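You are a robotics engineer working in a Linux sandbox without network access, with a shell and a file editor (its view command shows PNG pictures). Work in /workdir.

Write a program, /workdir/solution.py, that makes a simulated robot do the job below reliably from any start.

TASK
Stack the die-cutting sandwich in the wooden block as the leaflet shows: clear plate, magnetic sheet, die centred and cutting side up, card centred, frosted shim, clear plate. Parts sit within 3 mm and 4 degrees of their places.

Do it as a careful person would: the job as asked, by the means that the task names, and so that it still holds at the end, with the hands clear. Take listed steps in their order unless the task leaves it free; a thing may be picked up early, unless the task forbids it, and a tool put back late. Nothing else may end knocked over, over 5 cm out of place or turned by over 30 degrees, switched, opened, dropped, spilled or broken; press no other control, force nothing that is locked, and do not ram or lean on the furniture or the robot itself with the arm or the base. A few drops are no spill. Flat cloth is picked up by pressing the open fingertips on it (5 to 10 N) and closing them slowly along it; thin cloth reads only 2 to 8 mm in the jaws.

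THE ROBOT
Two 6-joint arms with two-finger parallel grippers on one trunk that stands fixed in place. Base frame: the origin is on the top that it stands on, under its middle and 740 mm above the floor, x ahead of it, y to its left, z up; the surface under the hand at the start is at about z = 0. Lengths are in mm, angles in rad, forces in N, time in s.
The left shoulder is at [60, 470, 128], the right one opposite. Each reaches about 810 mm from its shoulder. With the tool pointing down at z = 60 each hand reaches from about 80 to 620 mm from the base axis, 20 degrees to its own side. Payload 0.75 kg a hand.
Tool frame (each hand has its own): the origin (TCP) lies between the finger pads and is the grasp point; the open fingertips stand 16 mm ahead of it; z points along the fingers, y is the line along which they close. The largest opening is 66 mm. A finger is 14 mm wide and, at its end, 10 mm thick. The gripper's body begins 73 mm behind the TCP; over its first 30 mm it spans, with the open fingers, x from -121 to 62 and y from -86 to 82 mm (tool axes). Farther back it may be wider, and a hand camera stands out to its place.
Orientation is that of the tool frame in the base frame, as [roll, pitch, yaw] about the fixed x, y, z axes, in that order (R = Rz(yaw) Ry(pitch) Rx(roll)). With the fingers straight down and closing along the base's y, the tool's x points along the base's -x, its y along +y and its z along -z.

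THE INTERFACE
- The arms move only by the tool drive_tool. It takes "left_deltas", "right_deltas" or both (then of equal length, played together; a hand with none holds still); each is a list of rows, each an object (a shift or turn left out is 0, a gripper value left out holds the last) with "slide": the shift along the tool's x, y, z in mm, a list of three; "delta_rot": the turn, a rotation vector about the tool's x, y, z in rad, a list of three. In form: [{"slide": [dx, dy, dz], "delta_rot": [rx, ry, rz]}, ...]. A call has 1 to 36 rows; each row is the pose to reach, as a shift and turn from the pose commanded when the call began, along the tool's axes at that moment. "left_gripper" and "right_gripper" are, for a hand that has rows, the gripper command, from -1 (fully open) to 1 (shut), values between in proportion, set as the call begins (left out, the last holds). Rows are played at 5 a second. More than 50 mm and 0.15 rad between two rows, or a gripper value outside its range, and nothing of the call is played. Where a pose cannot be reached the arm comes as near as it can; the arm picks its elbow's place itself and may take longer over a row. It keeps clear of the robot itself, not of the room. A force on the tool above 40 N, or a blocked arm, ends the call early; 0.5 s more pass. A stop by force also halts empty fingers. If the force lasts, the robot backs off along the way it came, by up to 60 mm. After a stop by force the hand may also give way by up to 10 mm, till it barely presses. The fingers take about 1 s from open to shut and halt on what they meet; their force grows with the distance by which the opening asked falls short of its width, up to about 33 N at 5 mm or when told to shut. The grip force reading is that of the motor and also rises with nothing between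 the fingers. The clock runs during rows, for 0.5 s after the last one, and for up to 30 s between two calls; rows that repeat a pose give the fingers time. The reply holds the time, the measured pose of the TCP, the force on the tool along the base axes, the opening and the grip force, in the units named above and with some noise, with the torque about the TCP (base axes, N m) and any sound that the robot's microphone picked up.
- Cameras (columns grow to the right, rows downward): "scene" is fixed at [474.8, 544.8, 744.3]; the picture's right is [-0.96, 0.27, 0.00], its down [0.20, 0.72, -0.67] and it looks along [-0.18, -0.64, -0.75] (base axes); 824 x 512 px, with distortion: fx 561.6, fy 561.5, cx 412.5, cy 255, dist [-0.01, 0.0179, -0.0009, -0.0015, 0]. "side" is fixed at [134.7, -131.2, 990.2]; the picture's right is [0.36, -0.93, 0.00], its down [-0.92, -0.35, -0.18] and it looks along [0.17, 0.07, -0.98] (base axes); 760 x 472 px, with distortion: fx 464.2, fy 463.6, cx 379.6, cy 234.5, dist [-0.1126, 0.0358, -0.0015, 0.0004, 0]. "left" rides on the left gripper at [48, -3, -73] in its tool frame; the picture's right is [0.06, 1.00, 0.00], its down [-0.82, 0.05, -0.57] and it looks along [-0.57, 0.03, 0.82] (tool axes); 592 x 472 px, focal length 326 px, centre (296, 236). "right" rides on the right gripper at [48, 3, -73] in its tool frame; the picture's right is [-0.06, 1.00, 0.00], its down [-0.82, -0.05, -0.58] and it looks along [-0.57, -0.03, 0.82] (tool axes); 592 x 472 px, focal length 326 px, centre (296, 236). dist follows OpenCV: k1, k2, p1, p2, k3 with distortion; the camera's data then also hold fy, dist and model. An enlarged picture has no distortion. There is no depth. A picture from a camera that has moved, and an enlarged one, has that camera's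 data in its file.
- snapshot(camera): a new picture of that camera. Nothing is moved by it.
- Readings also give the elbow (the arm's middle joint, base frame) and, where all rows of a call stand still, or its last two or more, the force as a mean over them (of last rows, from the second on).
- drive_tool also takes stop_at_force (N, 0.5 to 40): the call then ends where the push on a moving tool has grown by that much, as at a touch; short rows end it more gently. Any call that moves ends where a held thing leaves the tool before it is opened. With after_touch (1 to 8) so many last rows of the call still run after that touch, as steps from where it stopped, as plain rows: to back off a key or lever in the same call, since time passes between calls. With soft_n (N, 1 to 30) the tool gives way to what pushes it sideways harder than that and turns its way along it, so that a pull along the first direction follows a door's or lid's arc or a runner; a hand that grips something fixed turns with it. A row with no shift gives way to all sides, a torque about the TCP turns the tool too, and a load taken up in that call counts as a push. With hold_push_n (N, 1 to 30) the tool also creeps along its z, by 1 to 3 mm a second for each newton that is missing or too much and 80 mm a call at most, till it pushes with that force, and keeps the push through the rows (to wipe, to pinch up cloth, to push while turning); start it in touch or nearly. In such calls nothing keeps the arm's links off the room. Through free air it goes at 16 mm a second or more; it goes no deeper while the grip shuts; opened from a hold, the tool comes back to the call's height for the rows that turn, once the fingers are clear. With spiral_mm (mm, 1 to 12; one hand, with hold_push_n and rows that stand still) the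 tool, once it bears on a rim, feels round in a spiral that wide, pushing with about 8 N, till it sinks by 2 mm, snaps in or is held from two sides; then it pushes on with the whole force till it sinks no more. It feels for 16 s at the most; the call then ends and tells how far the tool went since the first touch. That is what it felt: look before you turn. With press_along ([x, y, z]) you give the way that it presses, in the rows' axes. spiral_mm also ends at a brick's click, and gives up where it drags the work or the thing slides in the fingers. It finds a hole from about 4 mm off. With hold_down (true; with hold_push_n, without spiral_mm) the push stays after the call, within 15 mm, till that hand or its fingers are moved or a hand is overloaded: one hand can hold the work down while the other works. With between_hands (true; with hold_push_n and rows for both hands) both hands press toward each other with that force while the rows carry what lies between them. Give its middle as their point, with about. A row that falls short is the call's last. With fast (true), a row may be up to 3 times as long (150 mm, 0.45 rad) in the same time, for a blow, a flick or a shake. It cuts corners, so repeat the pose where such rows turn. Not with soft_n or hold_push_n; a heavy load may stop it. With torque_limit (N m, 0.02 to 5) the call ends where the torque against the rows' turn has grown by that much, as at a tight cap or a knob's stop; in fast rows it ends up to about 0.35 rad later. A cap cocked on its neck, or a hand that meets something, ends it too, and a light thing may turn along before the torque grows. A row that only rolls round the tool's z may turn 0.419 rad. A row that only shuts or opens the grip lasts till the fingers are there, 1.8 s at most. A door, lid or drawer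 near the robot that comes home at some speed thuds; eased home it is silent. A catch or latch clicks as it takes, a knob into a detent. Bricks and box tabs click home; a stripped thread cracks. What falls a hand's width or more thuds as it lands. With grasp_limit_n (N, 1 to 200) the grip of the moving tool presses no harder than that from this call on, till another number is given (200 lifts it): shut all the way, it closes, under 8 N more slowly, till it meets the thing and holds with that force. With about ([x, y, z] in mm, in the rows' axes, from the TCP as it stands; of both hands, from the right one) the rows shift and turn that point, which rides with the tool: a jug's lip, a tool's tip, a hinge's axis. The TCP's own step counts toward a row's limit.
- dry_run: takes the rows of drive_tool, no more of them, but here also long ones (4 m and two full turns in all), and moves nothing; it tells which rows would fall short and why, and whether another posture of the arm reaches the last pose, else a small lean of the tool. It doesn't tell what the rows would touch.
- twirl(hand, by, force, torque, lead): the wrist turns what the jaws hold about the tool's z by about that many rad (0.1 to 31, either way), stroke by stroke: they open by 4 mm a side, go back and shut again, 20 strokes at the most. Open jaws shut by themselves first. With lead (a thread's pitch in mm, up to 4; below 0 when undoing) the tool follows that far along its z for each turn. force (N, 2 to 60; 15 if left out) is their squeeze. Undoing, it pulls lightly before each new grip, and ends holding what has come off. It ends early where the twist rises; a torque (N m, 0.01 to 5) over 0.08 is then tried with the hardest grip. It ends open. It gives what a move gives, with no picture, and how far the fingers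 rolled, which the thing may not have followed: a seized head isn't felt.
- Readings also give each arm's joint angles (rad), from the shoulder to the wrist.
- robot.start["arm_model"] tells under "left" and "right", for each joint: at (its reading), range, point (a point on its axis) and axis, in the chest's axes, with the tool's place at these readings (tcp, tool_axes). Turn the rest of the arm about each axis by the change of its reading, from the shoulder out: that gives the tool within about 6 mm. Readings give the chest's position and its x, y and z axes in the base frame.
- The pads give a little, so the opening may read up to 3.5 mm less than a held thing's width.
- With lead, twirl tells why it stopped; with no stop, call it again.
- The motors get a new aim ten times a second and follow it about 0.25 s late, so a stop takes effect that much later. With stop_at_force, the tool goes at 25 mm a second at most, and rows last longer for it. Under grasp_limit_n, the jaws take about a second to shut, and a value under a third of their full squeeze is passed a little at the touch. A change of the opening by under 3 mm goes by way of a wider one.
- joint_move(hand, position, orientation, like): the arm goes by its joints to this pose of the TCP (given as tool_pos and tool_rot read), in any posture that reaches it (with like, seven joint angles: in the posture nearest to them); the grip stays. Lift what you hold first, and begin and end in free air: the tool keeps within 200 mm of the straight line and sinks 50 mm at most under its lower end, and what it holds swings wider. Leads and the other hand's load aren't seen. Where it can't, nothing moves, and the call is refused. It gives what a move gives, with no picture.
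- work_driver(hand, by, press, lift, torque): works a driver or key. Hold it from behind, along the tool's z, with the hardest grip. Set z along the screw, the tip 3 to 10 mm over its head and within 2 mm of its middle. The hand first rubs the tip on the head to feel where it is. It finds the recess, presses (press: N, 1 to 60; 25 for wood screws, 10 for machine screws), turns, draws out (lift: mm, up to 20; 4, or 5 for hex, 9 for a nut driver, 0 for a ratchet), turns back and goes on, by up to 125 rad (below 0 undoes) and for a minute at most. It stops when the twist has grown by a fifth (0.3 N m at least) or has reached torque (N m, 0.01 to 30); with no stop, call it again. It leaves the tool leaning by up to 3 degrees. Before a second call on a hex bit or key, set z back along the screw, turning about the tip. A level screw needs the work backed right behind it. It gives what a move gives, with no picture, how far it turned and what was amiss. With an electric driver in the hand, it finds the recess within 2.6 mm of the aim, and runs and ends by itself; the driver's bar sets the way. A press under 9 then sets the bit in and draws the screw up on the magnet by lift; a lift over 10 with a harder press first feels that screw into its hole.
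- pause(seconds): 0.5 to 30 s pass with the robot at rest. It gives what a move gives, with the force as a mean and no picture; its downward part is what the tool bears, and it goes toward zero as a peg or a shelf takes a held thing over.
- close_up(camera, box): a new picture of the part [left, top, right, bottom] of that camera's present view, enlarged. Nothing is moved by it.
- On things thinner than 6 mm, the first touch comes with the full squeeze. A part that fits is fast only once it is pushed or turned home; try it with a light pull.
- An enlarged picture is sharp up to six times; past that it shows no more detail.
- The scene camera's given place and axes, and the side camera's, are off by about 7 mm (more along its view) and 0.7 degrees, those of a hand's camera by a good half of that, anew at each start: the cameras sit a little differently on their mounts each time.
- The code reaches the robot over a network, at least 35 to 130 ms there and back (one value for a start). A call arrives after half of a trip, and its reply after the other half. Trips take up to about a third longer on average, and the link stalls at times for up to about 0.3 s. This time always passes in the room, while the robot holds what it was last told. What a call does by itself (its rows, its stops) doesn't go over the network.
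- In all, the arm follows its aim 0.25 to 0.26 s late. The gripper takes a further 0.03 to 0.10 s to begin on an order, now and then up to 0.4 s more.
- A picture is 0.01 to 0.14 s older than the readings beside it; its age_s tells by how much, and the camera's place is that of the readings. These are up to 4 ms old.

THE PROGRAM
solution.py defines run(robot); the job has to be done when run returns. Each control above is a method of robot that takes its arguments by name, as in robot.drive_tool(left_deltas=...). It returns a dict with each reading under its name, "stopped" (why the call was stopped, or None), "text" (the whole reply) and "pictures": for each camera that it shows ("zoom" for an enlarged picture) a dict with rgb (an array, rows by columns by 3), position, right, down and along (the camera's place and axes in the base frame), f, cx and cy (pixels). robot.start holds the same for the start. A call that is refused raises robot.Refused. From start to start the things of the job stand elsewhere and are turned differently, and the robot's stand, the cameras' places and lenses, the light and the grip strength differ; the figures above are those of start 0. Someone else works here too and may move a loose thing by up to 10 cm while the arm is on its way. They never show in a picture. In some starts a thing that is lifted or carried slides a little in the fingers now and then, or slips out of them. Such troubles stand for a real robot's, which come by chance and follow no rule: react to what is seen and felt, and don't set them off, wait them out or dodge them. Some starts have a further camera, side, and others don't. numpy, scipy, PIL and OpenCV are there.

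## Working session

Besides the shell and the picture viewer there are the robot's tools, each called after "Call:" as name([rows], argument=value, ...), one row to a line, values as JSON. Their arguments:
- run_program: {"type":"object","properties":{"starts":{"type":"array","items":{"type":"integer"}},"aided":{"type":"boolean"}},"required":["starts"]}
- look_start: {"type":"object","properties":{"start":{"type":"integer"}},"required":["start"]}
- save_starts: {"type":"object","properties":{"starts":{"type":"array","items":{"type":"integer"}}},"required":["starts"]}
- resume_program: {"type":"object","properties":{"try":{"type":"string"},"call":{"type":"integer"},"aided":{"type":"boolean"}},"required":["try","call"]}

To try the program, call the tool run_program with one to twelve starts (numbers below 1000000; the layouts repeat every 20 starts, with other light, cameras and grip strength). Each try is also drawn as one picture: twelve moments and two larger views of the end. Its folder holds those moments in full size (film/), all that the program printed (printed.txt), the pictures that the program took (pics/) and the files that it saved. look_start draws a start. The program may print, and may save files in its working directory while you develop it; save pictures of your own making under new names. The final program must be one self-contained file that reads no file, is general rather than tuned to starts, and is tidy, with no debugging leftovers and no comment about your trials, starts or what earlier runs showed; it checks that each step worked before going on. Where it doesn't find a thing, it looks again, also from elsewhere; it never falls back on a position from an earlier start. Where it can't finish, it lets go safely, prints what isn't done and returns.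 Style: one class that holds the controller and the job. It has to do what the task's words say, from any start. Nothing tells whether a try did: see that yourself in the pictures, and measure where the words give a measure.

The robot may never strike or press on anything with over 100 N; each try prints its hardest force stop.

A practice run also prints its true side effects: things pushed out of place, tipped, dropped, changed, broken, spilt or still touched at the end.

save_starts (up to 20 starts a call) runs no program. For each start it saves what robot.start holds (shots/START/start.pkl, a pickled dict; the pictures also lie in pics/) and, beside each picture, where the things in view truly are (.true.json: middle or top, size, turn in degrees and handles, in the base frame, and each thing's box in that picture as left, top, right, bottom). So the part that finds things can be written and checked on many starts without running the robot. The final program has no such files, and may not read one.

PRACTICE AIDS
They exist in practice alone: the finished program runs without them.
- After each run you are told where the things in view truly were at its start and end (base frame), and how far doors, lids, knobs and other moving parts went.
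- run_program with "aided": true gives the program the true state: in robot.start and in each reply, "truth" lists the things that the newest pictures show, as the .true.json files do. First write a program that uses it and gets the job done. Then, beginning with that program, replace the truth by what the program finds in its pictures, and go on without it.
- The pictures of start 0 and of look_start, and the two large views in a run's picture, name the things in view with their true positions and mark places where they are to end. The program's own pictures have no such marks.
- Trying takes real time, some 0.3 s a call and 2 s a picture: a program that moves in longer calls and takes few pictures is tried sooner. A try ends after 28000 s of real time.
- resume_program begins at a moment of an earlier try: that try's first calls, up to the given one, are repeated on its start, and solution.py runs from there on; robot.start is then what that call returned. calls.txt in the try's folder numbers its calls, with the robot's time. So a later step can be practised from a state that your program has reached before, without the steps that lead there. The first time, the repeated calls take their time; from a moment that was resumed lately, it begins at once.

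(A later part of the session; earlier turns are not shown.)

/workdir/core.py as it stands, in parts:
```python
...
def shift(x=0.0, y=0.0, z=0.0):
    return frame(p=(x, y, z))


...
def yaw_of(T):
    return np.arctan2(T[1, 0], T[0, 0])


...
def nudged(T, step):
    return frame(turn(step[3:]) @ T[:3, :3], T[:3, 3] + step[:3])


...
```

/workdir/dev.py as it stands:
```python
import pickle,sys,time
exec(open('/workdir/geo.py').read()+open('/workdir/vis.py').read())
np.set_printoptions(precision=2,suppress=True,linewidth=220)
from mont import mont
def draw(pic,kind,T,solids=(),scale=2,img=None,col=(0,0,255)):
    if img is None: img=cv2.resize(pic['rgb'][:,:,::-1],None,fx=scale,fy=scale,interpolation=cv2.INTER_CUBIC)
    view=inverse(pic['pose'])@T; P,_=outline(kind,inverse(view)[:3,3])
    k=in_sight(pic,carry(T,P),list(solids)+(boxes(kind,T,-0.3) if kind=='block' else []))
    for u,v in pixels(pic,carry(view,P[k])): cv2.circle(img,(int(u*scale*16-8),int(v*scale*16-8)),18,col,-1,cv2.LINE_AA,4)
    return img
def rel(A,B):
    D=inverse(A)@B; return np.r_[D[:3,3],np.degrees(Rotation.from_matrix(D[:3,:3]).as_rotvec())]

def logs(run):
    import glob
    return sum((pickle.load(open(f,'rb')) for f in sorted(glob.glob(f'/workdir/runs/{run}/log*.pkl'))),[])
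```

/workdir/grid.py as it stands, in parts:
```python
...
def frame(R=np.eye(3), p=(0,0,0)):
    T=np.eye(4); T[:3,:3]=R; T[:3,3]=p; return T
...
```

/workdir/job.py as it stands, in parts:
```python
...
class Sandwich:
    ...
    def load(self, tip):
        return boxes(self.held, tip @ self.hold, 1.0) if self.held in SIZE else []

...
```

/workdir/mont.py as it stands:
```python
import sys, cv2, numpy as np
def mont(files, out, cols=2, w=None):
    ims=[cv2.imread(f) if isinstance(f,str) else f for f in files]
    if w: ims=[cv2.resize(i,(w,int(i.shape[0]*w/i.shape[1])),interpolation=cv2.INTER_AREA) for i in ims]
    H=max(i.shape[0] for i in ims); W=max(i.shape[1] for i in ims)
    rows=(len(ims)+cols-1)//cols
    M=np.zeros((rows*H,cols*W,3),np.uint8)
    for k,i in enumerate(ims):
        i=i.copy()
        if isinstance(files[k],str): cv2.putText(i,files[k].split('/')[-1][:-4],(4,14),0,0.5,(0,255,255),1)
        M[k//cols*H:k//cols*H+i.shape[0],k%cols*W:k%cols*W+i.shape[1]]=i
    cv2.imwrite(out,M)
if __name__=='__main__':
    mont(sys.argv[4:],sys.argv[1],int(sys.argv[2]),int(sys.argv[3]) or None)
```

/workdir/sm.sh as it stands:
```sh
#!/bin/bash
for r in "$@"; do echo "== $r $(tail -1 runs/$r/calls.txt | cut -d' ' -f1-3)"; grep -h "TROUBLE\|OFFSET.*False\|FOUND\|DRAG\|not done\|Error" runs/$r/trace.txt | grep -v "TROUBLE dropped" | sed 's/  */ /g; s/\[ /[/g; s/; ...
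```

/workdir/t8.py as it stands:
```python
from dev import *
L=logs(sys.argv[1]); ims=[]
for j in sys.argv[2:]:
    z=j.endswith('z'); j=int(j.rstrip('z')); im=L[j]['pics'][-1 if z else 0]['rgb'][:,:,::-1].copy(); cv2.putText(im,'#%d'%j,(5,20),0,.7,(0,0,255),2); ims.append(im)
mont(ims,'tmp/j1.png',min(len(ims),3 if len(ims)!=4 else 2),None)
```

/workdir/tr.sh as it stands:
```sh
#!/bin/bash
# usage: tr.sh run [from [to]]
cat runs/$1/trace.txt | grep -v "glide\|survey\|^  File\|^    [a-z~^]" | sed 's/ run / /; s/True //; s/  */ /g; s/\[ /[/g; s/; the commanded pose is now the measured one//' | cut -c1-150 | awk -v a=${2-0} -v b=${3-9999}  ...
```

```bash
cd /workdir; ./sm.sh $(ls runs | grep ^032)
```

```text
== 032_start10 588 1890.4 s
56 FOUND lower plate #1-2 [-75, -210, 9] -90 0 TRUE ([-75, -210, 10], -90, 0)
drop lower plate 0.7058619926445999
113 OFFSET lower plate [-66.66 10.02 16.35 4.72 10.78 -0.34] False
113 FOUND lower plate #5-6 [-55, -66, 44] -90 12 TRUE ([-55, -66, 44], -90, 12)
drop magnet 0.5240408434727977
240 FOUND magnet #20-21 [6, -101, 24] -88 61 TRUE ([5, -101, 25], -88, 60)
240 DRAG magnet right [0. -72. 0.] [16.71 -100.32 5.28]
300 FOUND magnet #23-25 [-6, -109, 26] 81 68 TRUE ([-6, -109, 26], 81, 66)
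300 DRAG magnet right [0. -66. 0.] [2.52 -110.22 6.27]
371 FOUND magnet #27-29 [-14, -111, 27] 76 72 TRUE ([-14, -111, 27], 76, 70)
371 DRAG magnet right [24. -41.57 0. ] [-6.69 -112.85 6.87]
434 FOUND magnet #31-33 [-16, -114, 26] 75 70 TRUE ([-17, -114, 26], 74, 68)
434 DRAG magnet right [24. -41.57 0. ] [-8.53 -115.89 6.56]
518 FOUND magnet #35-39 [-19, -116, 26] 74 69 TRUE ([-19, -116, 26], 74, 67)
518 DRAG magnet right [27. -46.76 0. ] [-10.92 -118.27 6.41]
666 FOUND magnet #41-49 [-21, -117, 26] 73 68 TRUE ([-22, -118, 26], 73, 67)
666 DRAG magnet right [28.24 -31.08 0. ] [-13.4 -119.71 6.23]
776 FOUND magnet #51-57 [-24, -118, 26] 72 68 TRUE ([-25, -119, 26], 72, 67)
776 DRAG magnet right [28.24 -31.08 0. ] [-16.33 -121.01 6.33]
856 FOUND magnet #59-62 [-26, -120, 26] 72 69 TRUE ([-27, -120, 26], 71, 67)
856 DRAG magnet right [28.24 -31.08 0. ] [-18.45 -122.35 6.42]
909 FOUND magnet #64-66 [-27, -120, 24] 68 61 TRUE ([-27, -120, 25], 68, 61)
909 DRAG magnet right [21.99 -42.67 0. ] [-17.06 -123.86 5.36]
963 FOUND magnet #68-70 [-29, -121, 24] 67 62 TRUE ([-30, -122, 25], 67, 62)
963 DRAG magnet right [35.33 -22.71 0. ] [-19.75 -125.14 5.34]
1075 FOUND magnet #72-79 [-30, -122, 25] 67 63 TRUE ([-31, -123, 25], 67, 62)
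1075 DRAG magnet right [35.33 -22.71 0. ] [-21.23 -126.06 6.17]
1153 FOUND magnet #81-85 [-33, -123, 25] 67 63 TRUE ([-34, -124, 25], 67, 62)
1153 DRAG magnet right [21.99 -42.67 0. ] [-23.43 -127.1 6.13]
1234 FOUND magnet #87-91 [-36, -124, 25] 66 66 TRUE ([-37, -124, 25], 66, 64)
1234 DRAG magnet right [40.37 -25.96 0. ] [-27.26 -127.82 6.26]
1295 FOUND magnet #93-95 [-42, -130, 9] 64 17 TRUE ([-43, -130, 10], 64, 17)
STOP 7 (right hand): the held thing left the tool
1487 FOUND magnet #98-109 [-33, -135, 6] 66 6 TRUE ([-33, -136, 6], 65, 6)
drop die 0.6279223169434632
1880 FOUND die #125-150 [-14, 26, 17] 80 40 TRUE ([-72, -307, 11], 81, 29)
TROUBLE the die isn't to be found
not done: ['die', 'card', 'shim', 'upper plate']
== 032_start2 230 857.8 s
drop lower plate 0.7091942967103348
69 OFFSET lower plate [-63.19 5.03 15.58 2.87 10.82 1.48] False
69 FOUND lower plate #4-5 [-45, -72, 43] 88 11 TRUE ([-45, -72, 43], 88, 11)
drop magnet 0.4216404244611792
206 FOUND magnet #19-21 [16, -129, 22] -89 52 TRUE ([15, -130, 22], -90, 51)
206 DRAG magnet right [-19.05 -56.9 0. ] [29.7 -129.15 5.72]
514 FOUND magnet #23-43 [55, 210, 9] -90 0 TRUE ([-13, -150, 25], 77, 63)
514 DRAG magnet left [-53.79 4.74 0. ] [44.42 210.2 9.1 ]
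588 FOUND magnet #45-47 [-10, -143, 29] 77 65 TRUE ([-13, -150, 25], 76, 63)
588 DRAG magnet right [19.46 -14.05 0. ] [-0.28 -144.31 10.49]
TROUBLE something is in the right hand's way
841 FOUND magnet #49-65 [-10, -143, 29] 77 65 TRUE ([-13, -150, 25], 76, 63)
TROUBLE the magnet isn't to be found
not done: ['magnet', 'die', 'card', 'shim', 'upper plate']
== 032_start3 414 890.7 s
drop lower plate 0.29091798774221445
71 FOUND lower plate #4-5 [-77, -164, 27] 89 19 TRUE ([-76, -164, 27], -90, 19)
drop magnet 0.5795369623477531
213 FOUND magnet #22-23 [-17, -109, 9] -89 18 TRUE ([-17, -110, 9], -89, 18)
STOP 8 (right hand): the held thing left the tool
266 FOUND magnet #26-27 [-9, -110, 0] -87 0 TRUE ([-9, -111, 1], -87, 0)
STOP 7 (right hand): the held thing left the tool
325 FOUND magnet #30-31 [-13, -113, 0] -88 0 TRUE ([-13, -114, 1], -88, 0)
STOP 7 (right hand): the held thing left the tool
381 FOUND magnet #34-35 [-17, -115, 0] -89 0 TRUE ([-16, -117, 1], -89, 0)
STOP 7 (right hand): the held thing left the tool
434 FOUND magnet #38-39 [-20, -117, 1] 90 0 TRUE ([-19, -117, 1], -90, 0)
STOP 7 (right hand): the held thing left the tool
485 FOUND magnet #42-43 [-21, -119, 0] 87 0 TRUE ([-20, -119, 1], 87, 0)
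STOP 6 (right hand): the held thing left the tool
537 FOUND magnet #46-47 [-22, -120, 0] 84 0 TRUE ([-21, -120, 1], 85, 0)
STOP 7 (right hand): the held thing left the tool
590 FOUND magnet #50-51 [-24, -121, 0] 85 0 TRUE ([-23, -121, 1], 85, 0)
STOP 6 (right hand): the held thing left the tool
645 FOUND magnet #54-55 [-26, -120, 0] 86 0 TRUE ([-25, -120, 1], 87, 0)
STOP 7 (right hand): the held thing left the tool
700 FOUND magnet #58-59 [-28, -121, 0] 89 0 TRUE ([-27, -121, 1], -90, 0)
STOP 6 (right hand): the held thing left the tool
748 FOUND magnet #62-63 [-29, -120, 0] -90 0 TRUE ([-28, -120, 1], -89, 0)
STOP 5 (right hand): the held thing left the tool
799 FOUND magnet #66-67 [-29, -120, 0] -89 0 TRUE ([-29, -120, 1], -89, 0)
STOP 5 (right hand): the held thing left the tool
850 FOUND magnet #70-71 [-30, -119, 0] -88 0 TRUE ([-30, -119, 1], -88, 0)
STOP 6 (right hand): the held thing left the tool
not done: ['magnet', 'die', 'card', 'shim', 'upper plate']
```

```bash
cd /workdir && ./tr.sh 032_start2 190 300 | grep -v "align\|>>" | cut -c1-200 | head -30; python t8.py 032_start2 19 20 22 23 24 25
```

```text
193 look #20 c107 seek view [0.29 0.21 -0.35] [2.02 -1.05 -0.76] tip [-36.26 -100.46 105.22] gap 63.9
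193 options ([16, -129, 22, 52], 0.43) ([15, -75, 22, 51], 0.16) ([16, -131, 22, 52], 0.45) ([16, -113, 25, 53], 0.08)
193 seek magnet 2 [16.12 -131. 21.54] [-40.12 41. -82.02] 0.45
206 look #21 c109 seek view [2.31 -1.82 -0.66] [1.28 -1.61 -0.65] tip [105.38 -152.01 104.59] gap 63.9
206 options ([16, -129, 22, 52], 0.68) ([17, -120, 23, 54], 0.1) ([15, -100, 22, 51], -0.1) ([17, -135, 25, 53], 0.3)
206 FOUND magnet #19-21 [16, -129, 22] -89 52 TRUE ([15, -130, 22], -90, 51)
206 DRAG magnet right [-19.05 -56.9 0. ] [29.7 -129.15 5.72]
218 look #22 c111 drag hover [1.34 -0.9 -0.6 ] [1.74 -1.12 -0.58] tip [29.64 -131.2 55.62] gap 0.0
238 look #23 c122 locate view [2.27 -1.32 -1.06] [1.48 -1.41 -0.68] tip [-5.83 -232.16 97.04] gap 65.9
238 recognise magnet [5.64 -176.42 21.05] [12.64 -12.6 88.82] 0.02
238 options ([1, -101, 30, 66], 0.13) ([1, -95, 26, 65], 0.1) ([-2, -67, 31, 70], -0.04) ([-70, -129, 10, 11], -0.0)
238 seek magnet 1 [0.82 -100.65 29.6 ] [54.4 45.26 67.64] 0.13
238 seek magnet 1 [0.82 -100.65 29.6 ] [54.4 45.26 67.64] 0.13
251 look #24 c124 seek view [3.1 -2.69 -0.82] [1.17 -1.7 -0.6 ] tip [71.27 -238.67 101.62] gap 65.9
251 options ([-13, -149, 23, 64], 0.9) ([4, -97, 30, 68], -0.02) ([0, -114, 30, 68], -0.1) ([-65, -129, 13, 7], -0.1)
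251 seek magnet 1 [-12.92 -149. 22.86] [54.19 42.01 68.42] 0.9
264 look #25 c126 seek view [1.55 -0.95 -0.65] [1.75 -1.21 -0.62] tip [-23.23 -190.84 101.43] gap 65.9
264 options ([-12, -150, 25, 63], 0.29) ([-4, -118, 25, 65], -0.1) ([-2, -109, 25, 65], -0.1) ([-8, -136, 25, 65], -0.1)
264 seek magnet 2 [-11.98 -149.85 25.17] [52.96 42.36 68.53] 0.29
275 look #26 c128 seek view [-0.05 0.21 -0.67] [2.15 -0.92 -0.67] tip [-66.56 -123.9 101.69] gap 65.9
275 options ([-8, -133, 38, 66], -0.04) ([-4, -118, 36, 66], -0.05) ([2, -106, 23, 56], -0.1) ([-1, -99, 28, 58], 0.0)
288 look #27 c130 seek view [3.18 -3.27 -0.76] [0.95 -1.92 -0.53] tip [138.53 -253.33 72.31] gap 65.9
288 options ([-58, -80, 42, 18], -0.1) ([-51, -84, 45, 14], -0.1) ([-48, -157, 23, 33], -0.1) ([-48, -165, 25, 33], -0.1)
288 seek magnet 1 [55.12 -209.97 8. ] [0. 0. 89.98] 0.0
288 seek magnet 1 [55.12 -209.97 8. ] [0. 0. 89.98] 0.0
```

View /workdir/tmp/j1.png

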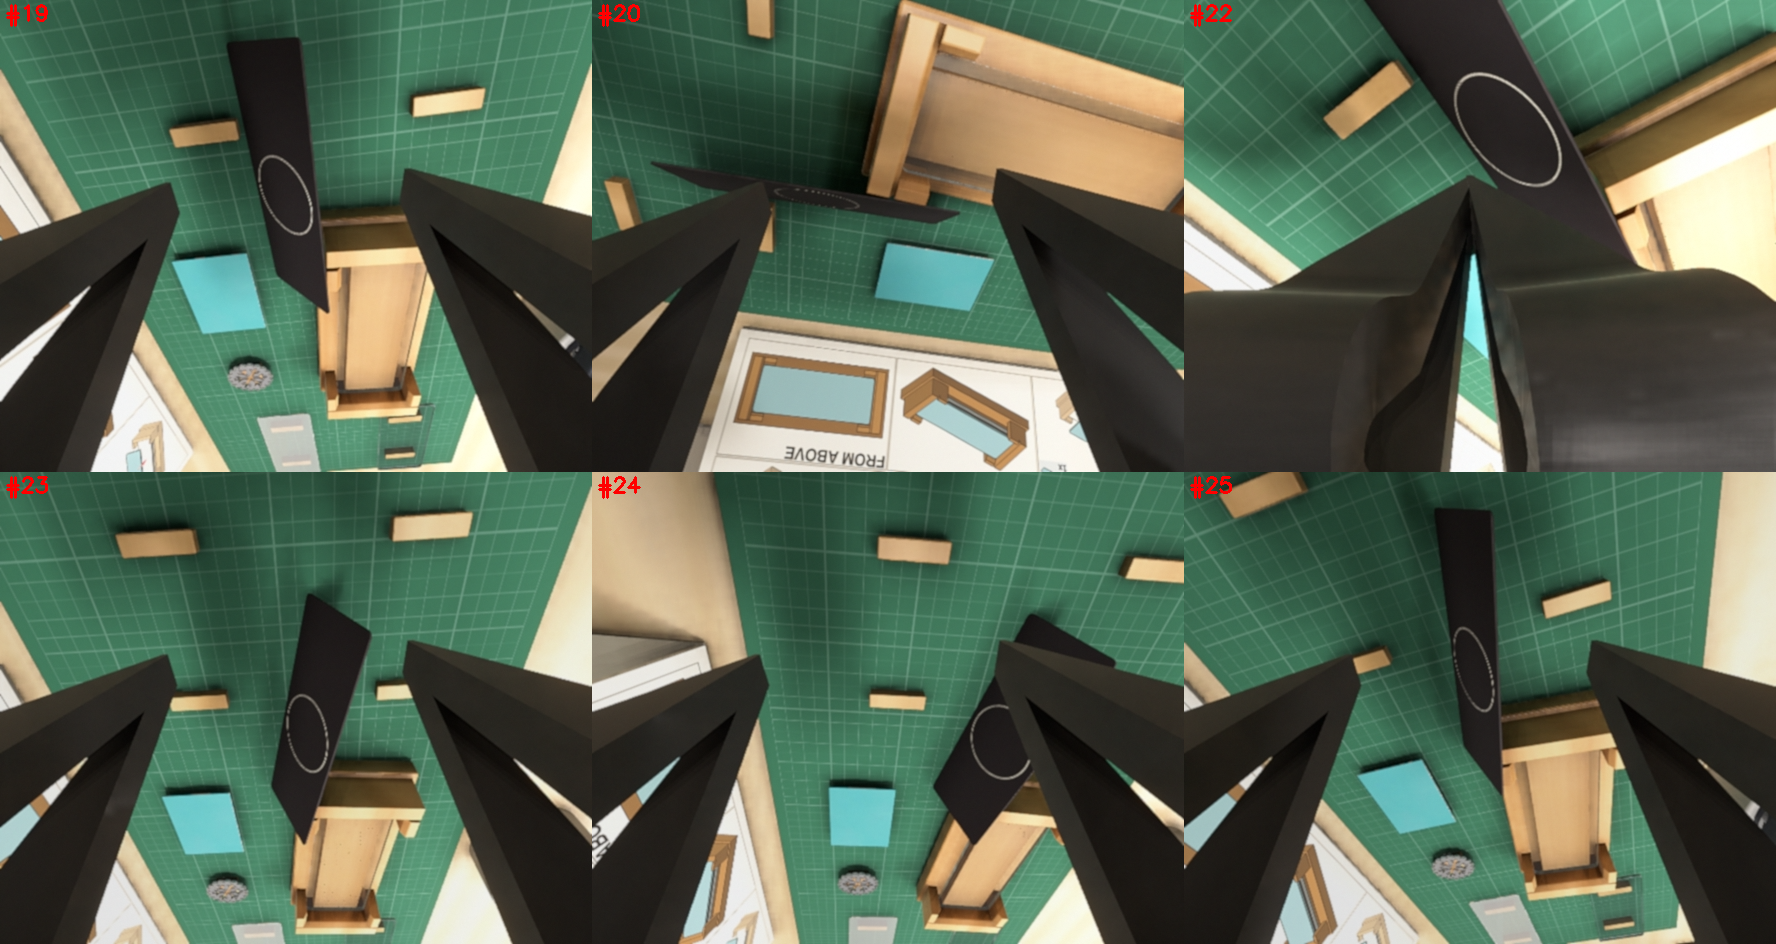

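```bash
cd /workdir && awk '/hover magnet/{c++} c==4' runs/032_start3/trace.txt | grep -v glide | head -9 | sed 's/  */ /g; s/\[ /[/g' | cut -c1-150; grep "plan magnet" runs/032_start3/trace.txt | sed -n '8,10p'; python - <<'E'
from dev import *
S=pickle.load(open('runs/032_start3/states.pkl','rb')); ks=sorted(S)
n=0
for i,k in enumerate(ks):
    if S[k]['state']['stopped']:
        n+=1
        if n in (2,3,4,8):
            for j in ks[i-3:i+1]:
                s=S[j]['state']; T=nudged(S[j]['base']@frame(Rotation.from_euler('xyz',s['right_tool_rot']).as_matrix(),s['right_tool_pos'])@shift(3,0,16),S[j]['error']['right'])
                print(j,T[:3,3],np.degrees(yaw_of(T)).round(1),s['right_finger_gap'],s['right_force'])
            print(S[k]['poses']['block'][:3,3],np.degrees(yaw_of(S[k]['poses']['block'])))
E
./tr.sh 032_start10 1570 1700 | grep "options\|seek die" | cut -c1-200 | head -12;  python t8.py 032_start10 125 126 127
```

```text
345 hover magnet [-13.21 -113.09 0. ] 0.93
 >> 190 drive_tool block (175.0, 16.0, 31.0, 93.0, 0)
359 settle [-12.59 -135.51 0.4 ]
362 jaws [-12.41 -133.5 0.79]
362 shut magnet 55.0 [2.37 -0.06 0.36] 0
 !! 192 drive_tool stopped in row 7 (right hand): the held thing left the tool; the commanded pose is now the measured one []
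TROUBLE the right arm was stopped: stopped in row 7 (right hand): the held thing left the tool; the commanded pose is now the measured one
367 look #34 c195 locate view True [-1.26 0.21 0.38] [-2.48 1.64 0.86] tip [-14.3 -158.7 92.53] gap 65.5
367 recognise magnet [-15.68 -115.9 8. ] [-13.32 12.97 -88.06] 0.5
325 plan magnet 20.04 right [-22.8    0.     0.43] [5. 0.] 180.0 12 0.0
381 plan magnet 15.01 right [-22.8   0.    0. ] [0. 0.] 180.0 12 0.0
381 plan magnet 15.03 right [-22.8   0.    0. ] [0. 0.] 180.0 12 0.0
163 [  -8.09 -133.17    0.45] -86.9 66.2 [-1.7, -5.0, 14.2]
164 [  -7.98 -133.03    0.45] -86.7 66.2 [-0.2, -1.4, 12.4]
165 [  -8.23 -129.65    0.84] -86.7 55.1 [0.8, 1.9, 9.7]
166 [  -8.15 -131.23   15.24] -86.5 32.4 [-0.5, 0.5, 1.6]
[-83.68 -23.56   0.  ] 90.13797237263897
189 [ -12.74 -136.06    0.2 ] -88.1 65.8 [-0.6, -3.7, 14.6]
190 [ -12.59 -135.51    0.4 ] -88.0 65.9 [0.7, -2.1, 11.3]
191 [ -12.41 -133.5     0.79] -88.1 55.0 [-0.4, 0.3, 8.0]
192 [ -12.67 -133.78   13.39] -88.0 35.2 [-0.3, 0.3, 1.7]
[-83.68 -23.56   0.  ] 90.13797237263897
214 [ -16.6  -138.54    0.3 ] -89.2 65.9 [-0.9, -5.3, 15.0]
215 [ -16.62 -138.44    0.3 ] -89.0 65.8 [-0.7, -3.1, 11.8]
216 [ -17.39 -137.23    0.19] -89.2 55.2 [-0.4, -0.8, 11.8]
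217 [ -16.75 -136.38   11.99] -89.1 34.6 [0.2, -0.2, 1.2]
[-83.68 -23.56   0.  ] 90.13797237263897
303 [ -26.05 -143.79    0.64] -95.0 65.9 [0.4, -0.7, 13.3]
304 [ -26.05 -143.75    0.64] -95.0 65.9 [1.1, 1.0, 9.7]
305 [ -27.37 -142.93    0.63] -94.7 55.1 [0.8, 0.7, 8.4]
306 [ -24.65 -143.36   10.72] -95.0 35.4 [0.3, 0.4, 1.9]
[-83.68 -23.56   0.  ] 90.13797237263897
1621 options ([-63, 5, 37, 13], 0.01) ([-136, -45, 20, 59], 0.38) ([-138, -48, 17, 59], 0.38) ([-13, 17, 16, 81], 0.31)
1621 seek die 1 [-135.74 -45.18 19.85] [30.5 -53.22 -54.34] 0.38
1630 options ([-142, -31, 10, 59], 0.19) ([-141, -39, 10, 59], 0.19) ([-159, -83, 9, 53], 0.09) ([-140, -55, 12, 59], 0.17)
1630 seek die 2 [-141.43 -39.34 10.45] [25.81 -54.72 -45.86] 0.19
1638 options ([146, 137, 4, 59], 0.43) ([144, 112, 10, 59], 0.46) ([146, 123, 6, 58], 0.49) ([145, -8, 6, 61], 0.39)
1638 seek die 1 [145.71 123.5 5.96] [-29.95 53.06 -53.6 ] 0.49
1647 options ([162, 89, 1, 31], 0.1) ([164, 141, 2, 29], 0.11) ([165, 106, -1, 35], 0.12) ([166, 119, -1, 44], 0.12)
1647 seek die 2 [164.7 105.94 -0.9 ] [-36.22 12.66 -77.5 ] 0.12
1654 options ([171, -39, 3, 51], 0.38) ([165, -55, 10, 51], 0.35) ([143, 21, 7, 56], 0.39) ([170, -27, 3, 51], 0.32)
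1654 seek die 1 [143.45 20.96 6.87] [18.22 54.47 34.76] 0.39
1664 options ([171, -21, 3, 51], 0.18) ([170, -5, 4, 51], 0.23) ([170, 11, 3, 51], 0.21) ([170, 1, 3, 51], 0.21)
1664 seek die 2 [169.5 -5.29 3.75] [31.25 44.35 65.16] 0.23
```

View /workdir/tmp/j1.png

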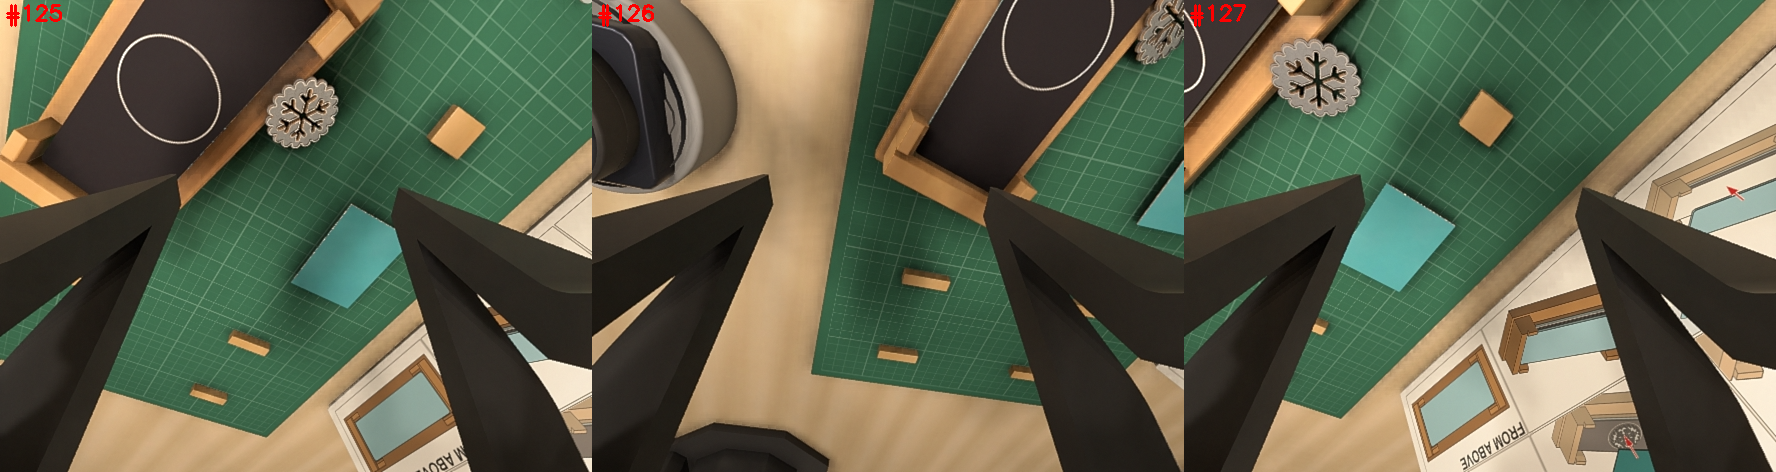

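```bash
cd /workdir && ls && wc -l geo.py vis.py head.py arms.py tail.py && cat geo.py
```

```text
an1.py
an10.py
an11.py
an12.py
an13.py
an14.py
an15.py
an16.py
an17.py
an18.py
an19.py
an2.py
an20.py
an3.py
an4.py
an5.py
an6.py
an7.py
an8.py
an9.py
arms.py
arms_v3.py
build.sh
core.py
dev.py
drop.py
e1.py
e2.py
e3.py
e4.py
e5.py
e6.py
exp.sh
exp2.py
exp3.py
exp4.py
exp_common.py
geo.py
grid.py
h2.py
harness.py
head.py
head_v3.py
job.py
job_v1.py
job_v2.py
lib.py
mont.py
pics
resume.sh
runs
shots
sm.sh
solution.py
start0
stop_die.py
t1.py
t10.py
t11.py
t12.py
t13.py
t14.py
t15.py
t16.py
t17.py
t18.py
t19.py
t2.py
t20.py
t21.py
t22.py
t23.py
t24.py
t3.py
t4.py
t5.py
t6.py
t7.py
t8.py
t9.py
tail.py
tail_v3.py
tmp
tr.sh
vis.py
vis_v2.py
vis_v3.py
  211 geo.py
  386 vis.py
   61 head.py
  221 arms.py
  484 tail.py
 1363 total
import itertools

import cv2
import numpy as np
from scipy.optimize import linprog
from scipy.spatial.transform import Rotation

HANDS = ("left", "right")
JOINTS = [0, 1, 3, 4, 5, 6]
DOWN = np.diag([-1.0, 1.0, -1.0])
TIP_IN_TOOL = (3.0, 0.0, 16.0)
FULL_GAP = 66.0
FINGER_OUTLINE = np.array([[10.9, 15.0, -30], [4.9, 1.9, 0], [4.9, -0.15, 0], [-4.9, -0.15, 0], [-23.1, 5.0, -50]])


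def turn(w):
    return Rotation.from_rotvec(w).as_matrix()


def frame(R=np.eye(3), p=(0, 0, 0)):
    T = np.eye(4)
    T[:3, :3], T[:3, 3] = R, p
    return T


def shift(x=0.0, y=0.0, z=0.0):
    return frame(p=(x, y, z))


def level(x, y, z, yaw):
    return frame(turn([0, 0, yaw]), (x, y, z))


def inverse(T):
    return frame(T[:3, :3].T, -T[:3, :3].T @ T[:3, 3])


def carry(T, points):
    return np.asarray(points) @ T[:3, :3].T + T[:3, 3]


def yaw_of(T):
    return np.arctan2(T[1, 0], T[0, 0])


def wrap(angle, period=2 * np.pi):
    return (angle + period / 2) % period - period / 2


def unit(v):
    return v / np.maximum(np.linalg.norm(v, axis=-1, keepdims=True), 1e-9)


def twist(A, B):
    """Shift and turn, along the common axes, that lead from pose A to pose B."""
    return np.r_[B[:3, 3] - A[:3, 3], Rotation.from_matrix(B[:3, :3] @ A[:3, :3].T).as_rotvec()]


def nudged(T, step):
    return frame(turn(step[3:]) @ T[:3, :3], T[:3, 3] + step[:3])


def ramp(value, none, full):
    return np.clip((value - none) / (full - none), 0, 1)


def camera_frame(pic):
    u, _, vt = np.linalg.svd(np.c_[pic["right"], pic["down"], pic["along"]])
    return frame(u @ vt, pic["position"])


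def pixels(pic, points):
    """Picture places of points given in the camera's frame."""
    return points[..., :2] / np.maximum(points[..., 2:], 1.0) * pic["f"] + (pic["cx"], pic["cy"])


def sample(image, uv):
    uv = (uv - 0.5).astype(np.float32)
    return cv2.remap(image, uv[..., 0], uv[..., 1], cv2.INTER_LINEAR, borderMode=cv2.BORDER_REPLICATE)


def mat_mask(rgb):
    r, g, b = cv2.split(cv2.GaussianBlur(rgb.astype(np.float32), (0, 0), 1.0) + 4)
    return (g > 1.12 * r) & (g > 1.08 * b) & (g > 25) & (g - b > 0.3 * (g - r))


def grid_marks(pic, sigma=1.3):
    """Points on the mat's printed lines: their rays, the normals of their lines' planes of sight, their contrast."""
    mat = cv2.morphologyEx(mat_mask(pic["rgb"]).astype(np.uint8), cv2.MORPH_CLOSE, np.ones((3, 3)))
    mat = cv2.erode(mat, np.ones((7, 7)), borderValue=0) > 0
    grey = np.log(pic["rgb"].astype(np.float32) @ np.float32([0.4, 0.4, 0.2]) + 10)
    x = np.arange(-6.0, 7.0)
    g0 = np.exp(-x * x / 2 / sigma ** 2)
    g0 /= g0.sum()
    g1, g2 = x * g0 / sigma ** 2, (x * x - x * x @ g0) * g0 / sigma ** 4
    gx, gy, xx, yy, xy = (cv2.sepFilter2D(grey, -1, a, b) for a, b in ((g1, g0), (g0, g1), (g2, g0), (g0, g2), (g1, g1)))
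    spread = np.hypot((xx - yy) / 2, xy)
    across, along = spread - (xx + yy) / 2, -spread - (xx + yy) / 2
    weight = np.maximum(across, 0) ** 2
    angle = 0.5 * np.arctan2(*(cv2.GaussianBlur(weight * m, (0, 0), 1.5) for m in (-2 * xy, yy - xx)))
    nx, ny = np.cos(angle), np.sin(angle)
    crest = (gx * nx + gy * ny) / np.maximum(across, 1e-6)
    on = mat & (across > 0.003) & (np.abs(along) < 0.4 * across) & (np.abs(crest) < 0.6)
    v, u = np.nonzero(on)
    nx, ny, crest = nx[on], ny[on], crest[on]
    rays = np.c_[(u + 0.5 + crest * nx - pic["cx"]) / pic["f"], (v + 0.5 + crest * ny - pic["cy"]) / pic["f"], np.ones(len(u))]
    return rays, unit(np.cross(rays, np.c_[-ny, nx, np.zeros(len(u))])), across[on]


def camera_on_grid(pic, guess):
    """The camera's pose over the mat's 10 mm grid (every fifth line bold) that is nearest to the guess, or None."""
    rays, planes, contrast = grid_marks(pic)
    if len(rays) < 400:
        return None
    trust = np.minimum(contrast / np.percentile(contrast, 80), 1.0)
    R = guess[:3, :3]
    for scale in (0.15, 0.1, 0.06, 0.04, 0.03, 0.03, 0.02, 0.02):
        normals = planes @ R.T
        axis = np.argmax(np.abs(normals[:, :2]), axis=1)
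        runs = np.eye(3)[1 - axis]
        miss, J = (normals * runs).sum(1), np.cross(normals, runs)
        w = trust / (1 + (miss / scale) ** 2) ** 2
        R = turn(-np.linalg.solve(J.T @ (J * w[:, None]) + 1e-3 * np.eye(3), J.T @ (w * miss))) @ R
    keep = (np.abs(miss) < 0.1) & (unit(rays @ R.T)[:, 2] < -0.3)
    rays, axis, trust, contrast = rays[keep], axis[keep], trust[keep], contrast[keep]
    if np.bincount(axis, minlength=2).min() < 80:
        return None
    each = np.arange(len(axis))
    d = unit(rays @ R.T)
    slope, w = -d[each, axis] / d[:, 2], trust * d[:, 2] ** 4
    heights = guess[2, 3] + np.arange(-22, 22, 0.25)
    waves = np.array([np.exp(0.2j * np.pi * np.outer(heights, slope[axis == i])) @ w[axis == i] for i in (0, 1)])
    best = np.argmax(np.abs(waves).sum(0))
    p = np.r_[-np.angle(waves[:, best]) * 5 / np.pi, heights[best]]
    for scale in (4, 3, 2, 1.5, 1, 1, 0.7, 0.7):
        d = rays @ R.T
        reach = -p[2] / d[:, 2]
        place = p[axis] + d[each, axis] * reach
        pull = np.eye(3)[axis] - np.outer(d[each, axis] / d[:, 2], (0, 0, 1))
        mm_per_px = np.linalg.norm((pull @ R)[:, :2], axis=1) * reach / pic["f"]
        miss = wrap(place, 10) / mm_per_px
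        J = np.c_[pull, np.cross(d * reach[:, None], pull)] / mm_per_px[:, None]
        w = trust / (1 + (miss / scale) ** 2) ** 2
        step = -np.linalg.solve(J.T @ (J * w[:, None]) + np.diag([1e-3] * 3 + [10.0] * 3), J.T @ (w * miss))
        p, R = p + step[:3], turn(step[3:]) @ R
    fits = np.abs(miss) < 0.8
    if fits.mean() < 0.6:
        return None
    line, ink = np.round(place / 10).astype(int), np.log(contrast * mm_per_px)
    for i in (0, 1):
        own = fits & (axis == i)
        ids, counts = np.unique(line[own], return_counts=True)
        ids, counts = ids[counts >= 8], counts[counts >= 8]
        if len(ids) < 4:
            return None
        bold = np.array([np.median(ink[own & (line == k)]) for k in ids])
        bold -= [np.median(bold[np.abs(ids - k) <= 3]) for k in ids]
        votes = np.bincount(ids % 5, bold * np.sqrt(5 * counts / counts.sum()), minlength=5)
        clear = votes.max() - np.sort(votes)[-2] > 0.5
        p[i] = guess[i, 3] + wrap(p[i] - 10 * np.argmax(votes) - guess[i, 3], 50 if clear else 10)
    return frame(R, p)


def finger_edges(gap):
    """Points on both fingers' outlines in the tip frame, with the outline's direction there."""
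    points, runs = [], []
    for side in (-1, 1):
        corners = (FINGER_OUTLINE + (0, gap / 2, 0)) * (1, side, 1)
        for i, count in ((0, 16), (2, 8), (3, 16)):
            points.append(corners[i] + np.outer(np.linspace(0.12, 0.88, count), corners[i + 1] - corners[i]))
            runs.append(np.tile(-side * unit(corners[i + 1] - corners[i]), (count, 1)))
    return np.vstack(points), np.vstack(runs)


def camera_on_hand(pic, nominal, gap):
    """The camera's pose in the tip frame, from where it sees the fingers, or None."""
    points, runs = finger_edges(gap)
    green = pic["rgb"][..., 1].astype(np.float32)

    def outline(step):
        T = inverse(nudged(nominal, step))
        uv = pixels(pic, carry(T, points))
        t = unit(pixels(pic, carry(T, points + 0.1 * runs)) - uv)
        return uv, np.c_[t[:, 1], -t[:, 0]]

    def slopes(step):
        return np.array([outline(step + 1e-4 * e)[0] - outline(step)[0] for e in np.eye(6)]) / 1e-4

    step = np.zeros(6)
    uv, normal = outline(step)
    tries = np.mgrid[-11:12, -11:12, -11:12].reshape(3, -1).T * 1.2
    moved = uv + np.einsum("ki,inj->knj", tries, slopes(step)[:3])
    soft = cv2.GaussianBlur(np.log(green + 10), (0, 0), 2)
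    score = np.clip(sample(soft, moved + 4 * normal) - sample(soft, moved - 4 * normal), -0.5, 0.6).mean(1)
    step[:3] = tries[np.argmax(score - 2e-4 * (tries ** 2).sum(1))]
    sharp = cv2.GaussianBlur(green, (0, 0), 0.7)
    prior = np.diag(np.array([4, 4, 4, 0.005, 0.005, 0.005]) ** -2.0)
    for span in (12, 6, 3, 2, 2):
        uv, normal = outline(step)
        offsets = np.arange(-span - 1, span + 1.01, 0.125)
        profile = sample(sharp, uv[:, None] + normal[:, None] * offsets[:, None])
        rise = profile[:, 16:] - profile[:, :-16]
        miss = offsets[8:-8][rise.argmax(1)]
        J = (slopes(step) * normal).sum(2).T
        change = np.zeros(6)
        for _ in range(4):
            w = (rise.max(1) > 8) / (1 + ((miss - J @ change) / (0.4 * span)) ** 2) / 0.16
            change = np.linalg.solve(J.T @ (J * w[:, None]) + prior, J.T @ (w * miss) - prior @ step)
        step += change
    fits = (rise.max(1) > 8) & (np.abs(miss) < 0.8)
    return nudged(nominal, step) if fits.mean() > 0.8 else None
```

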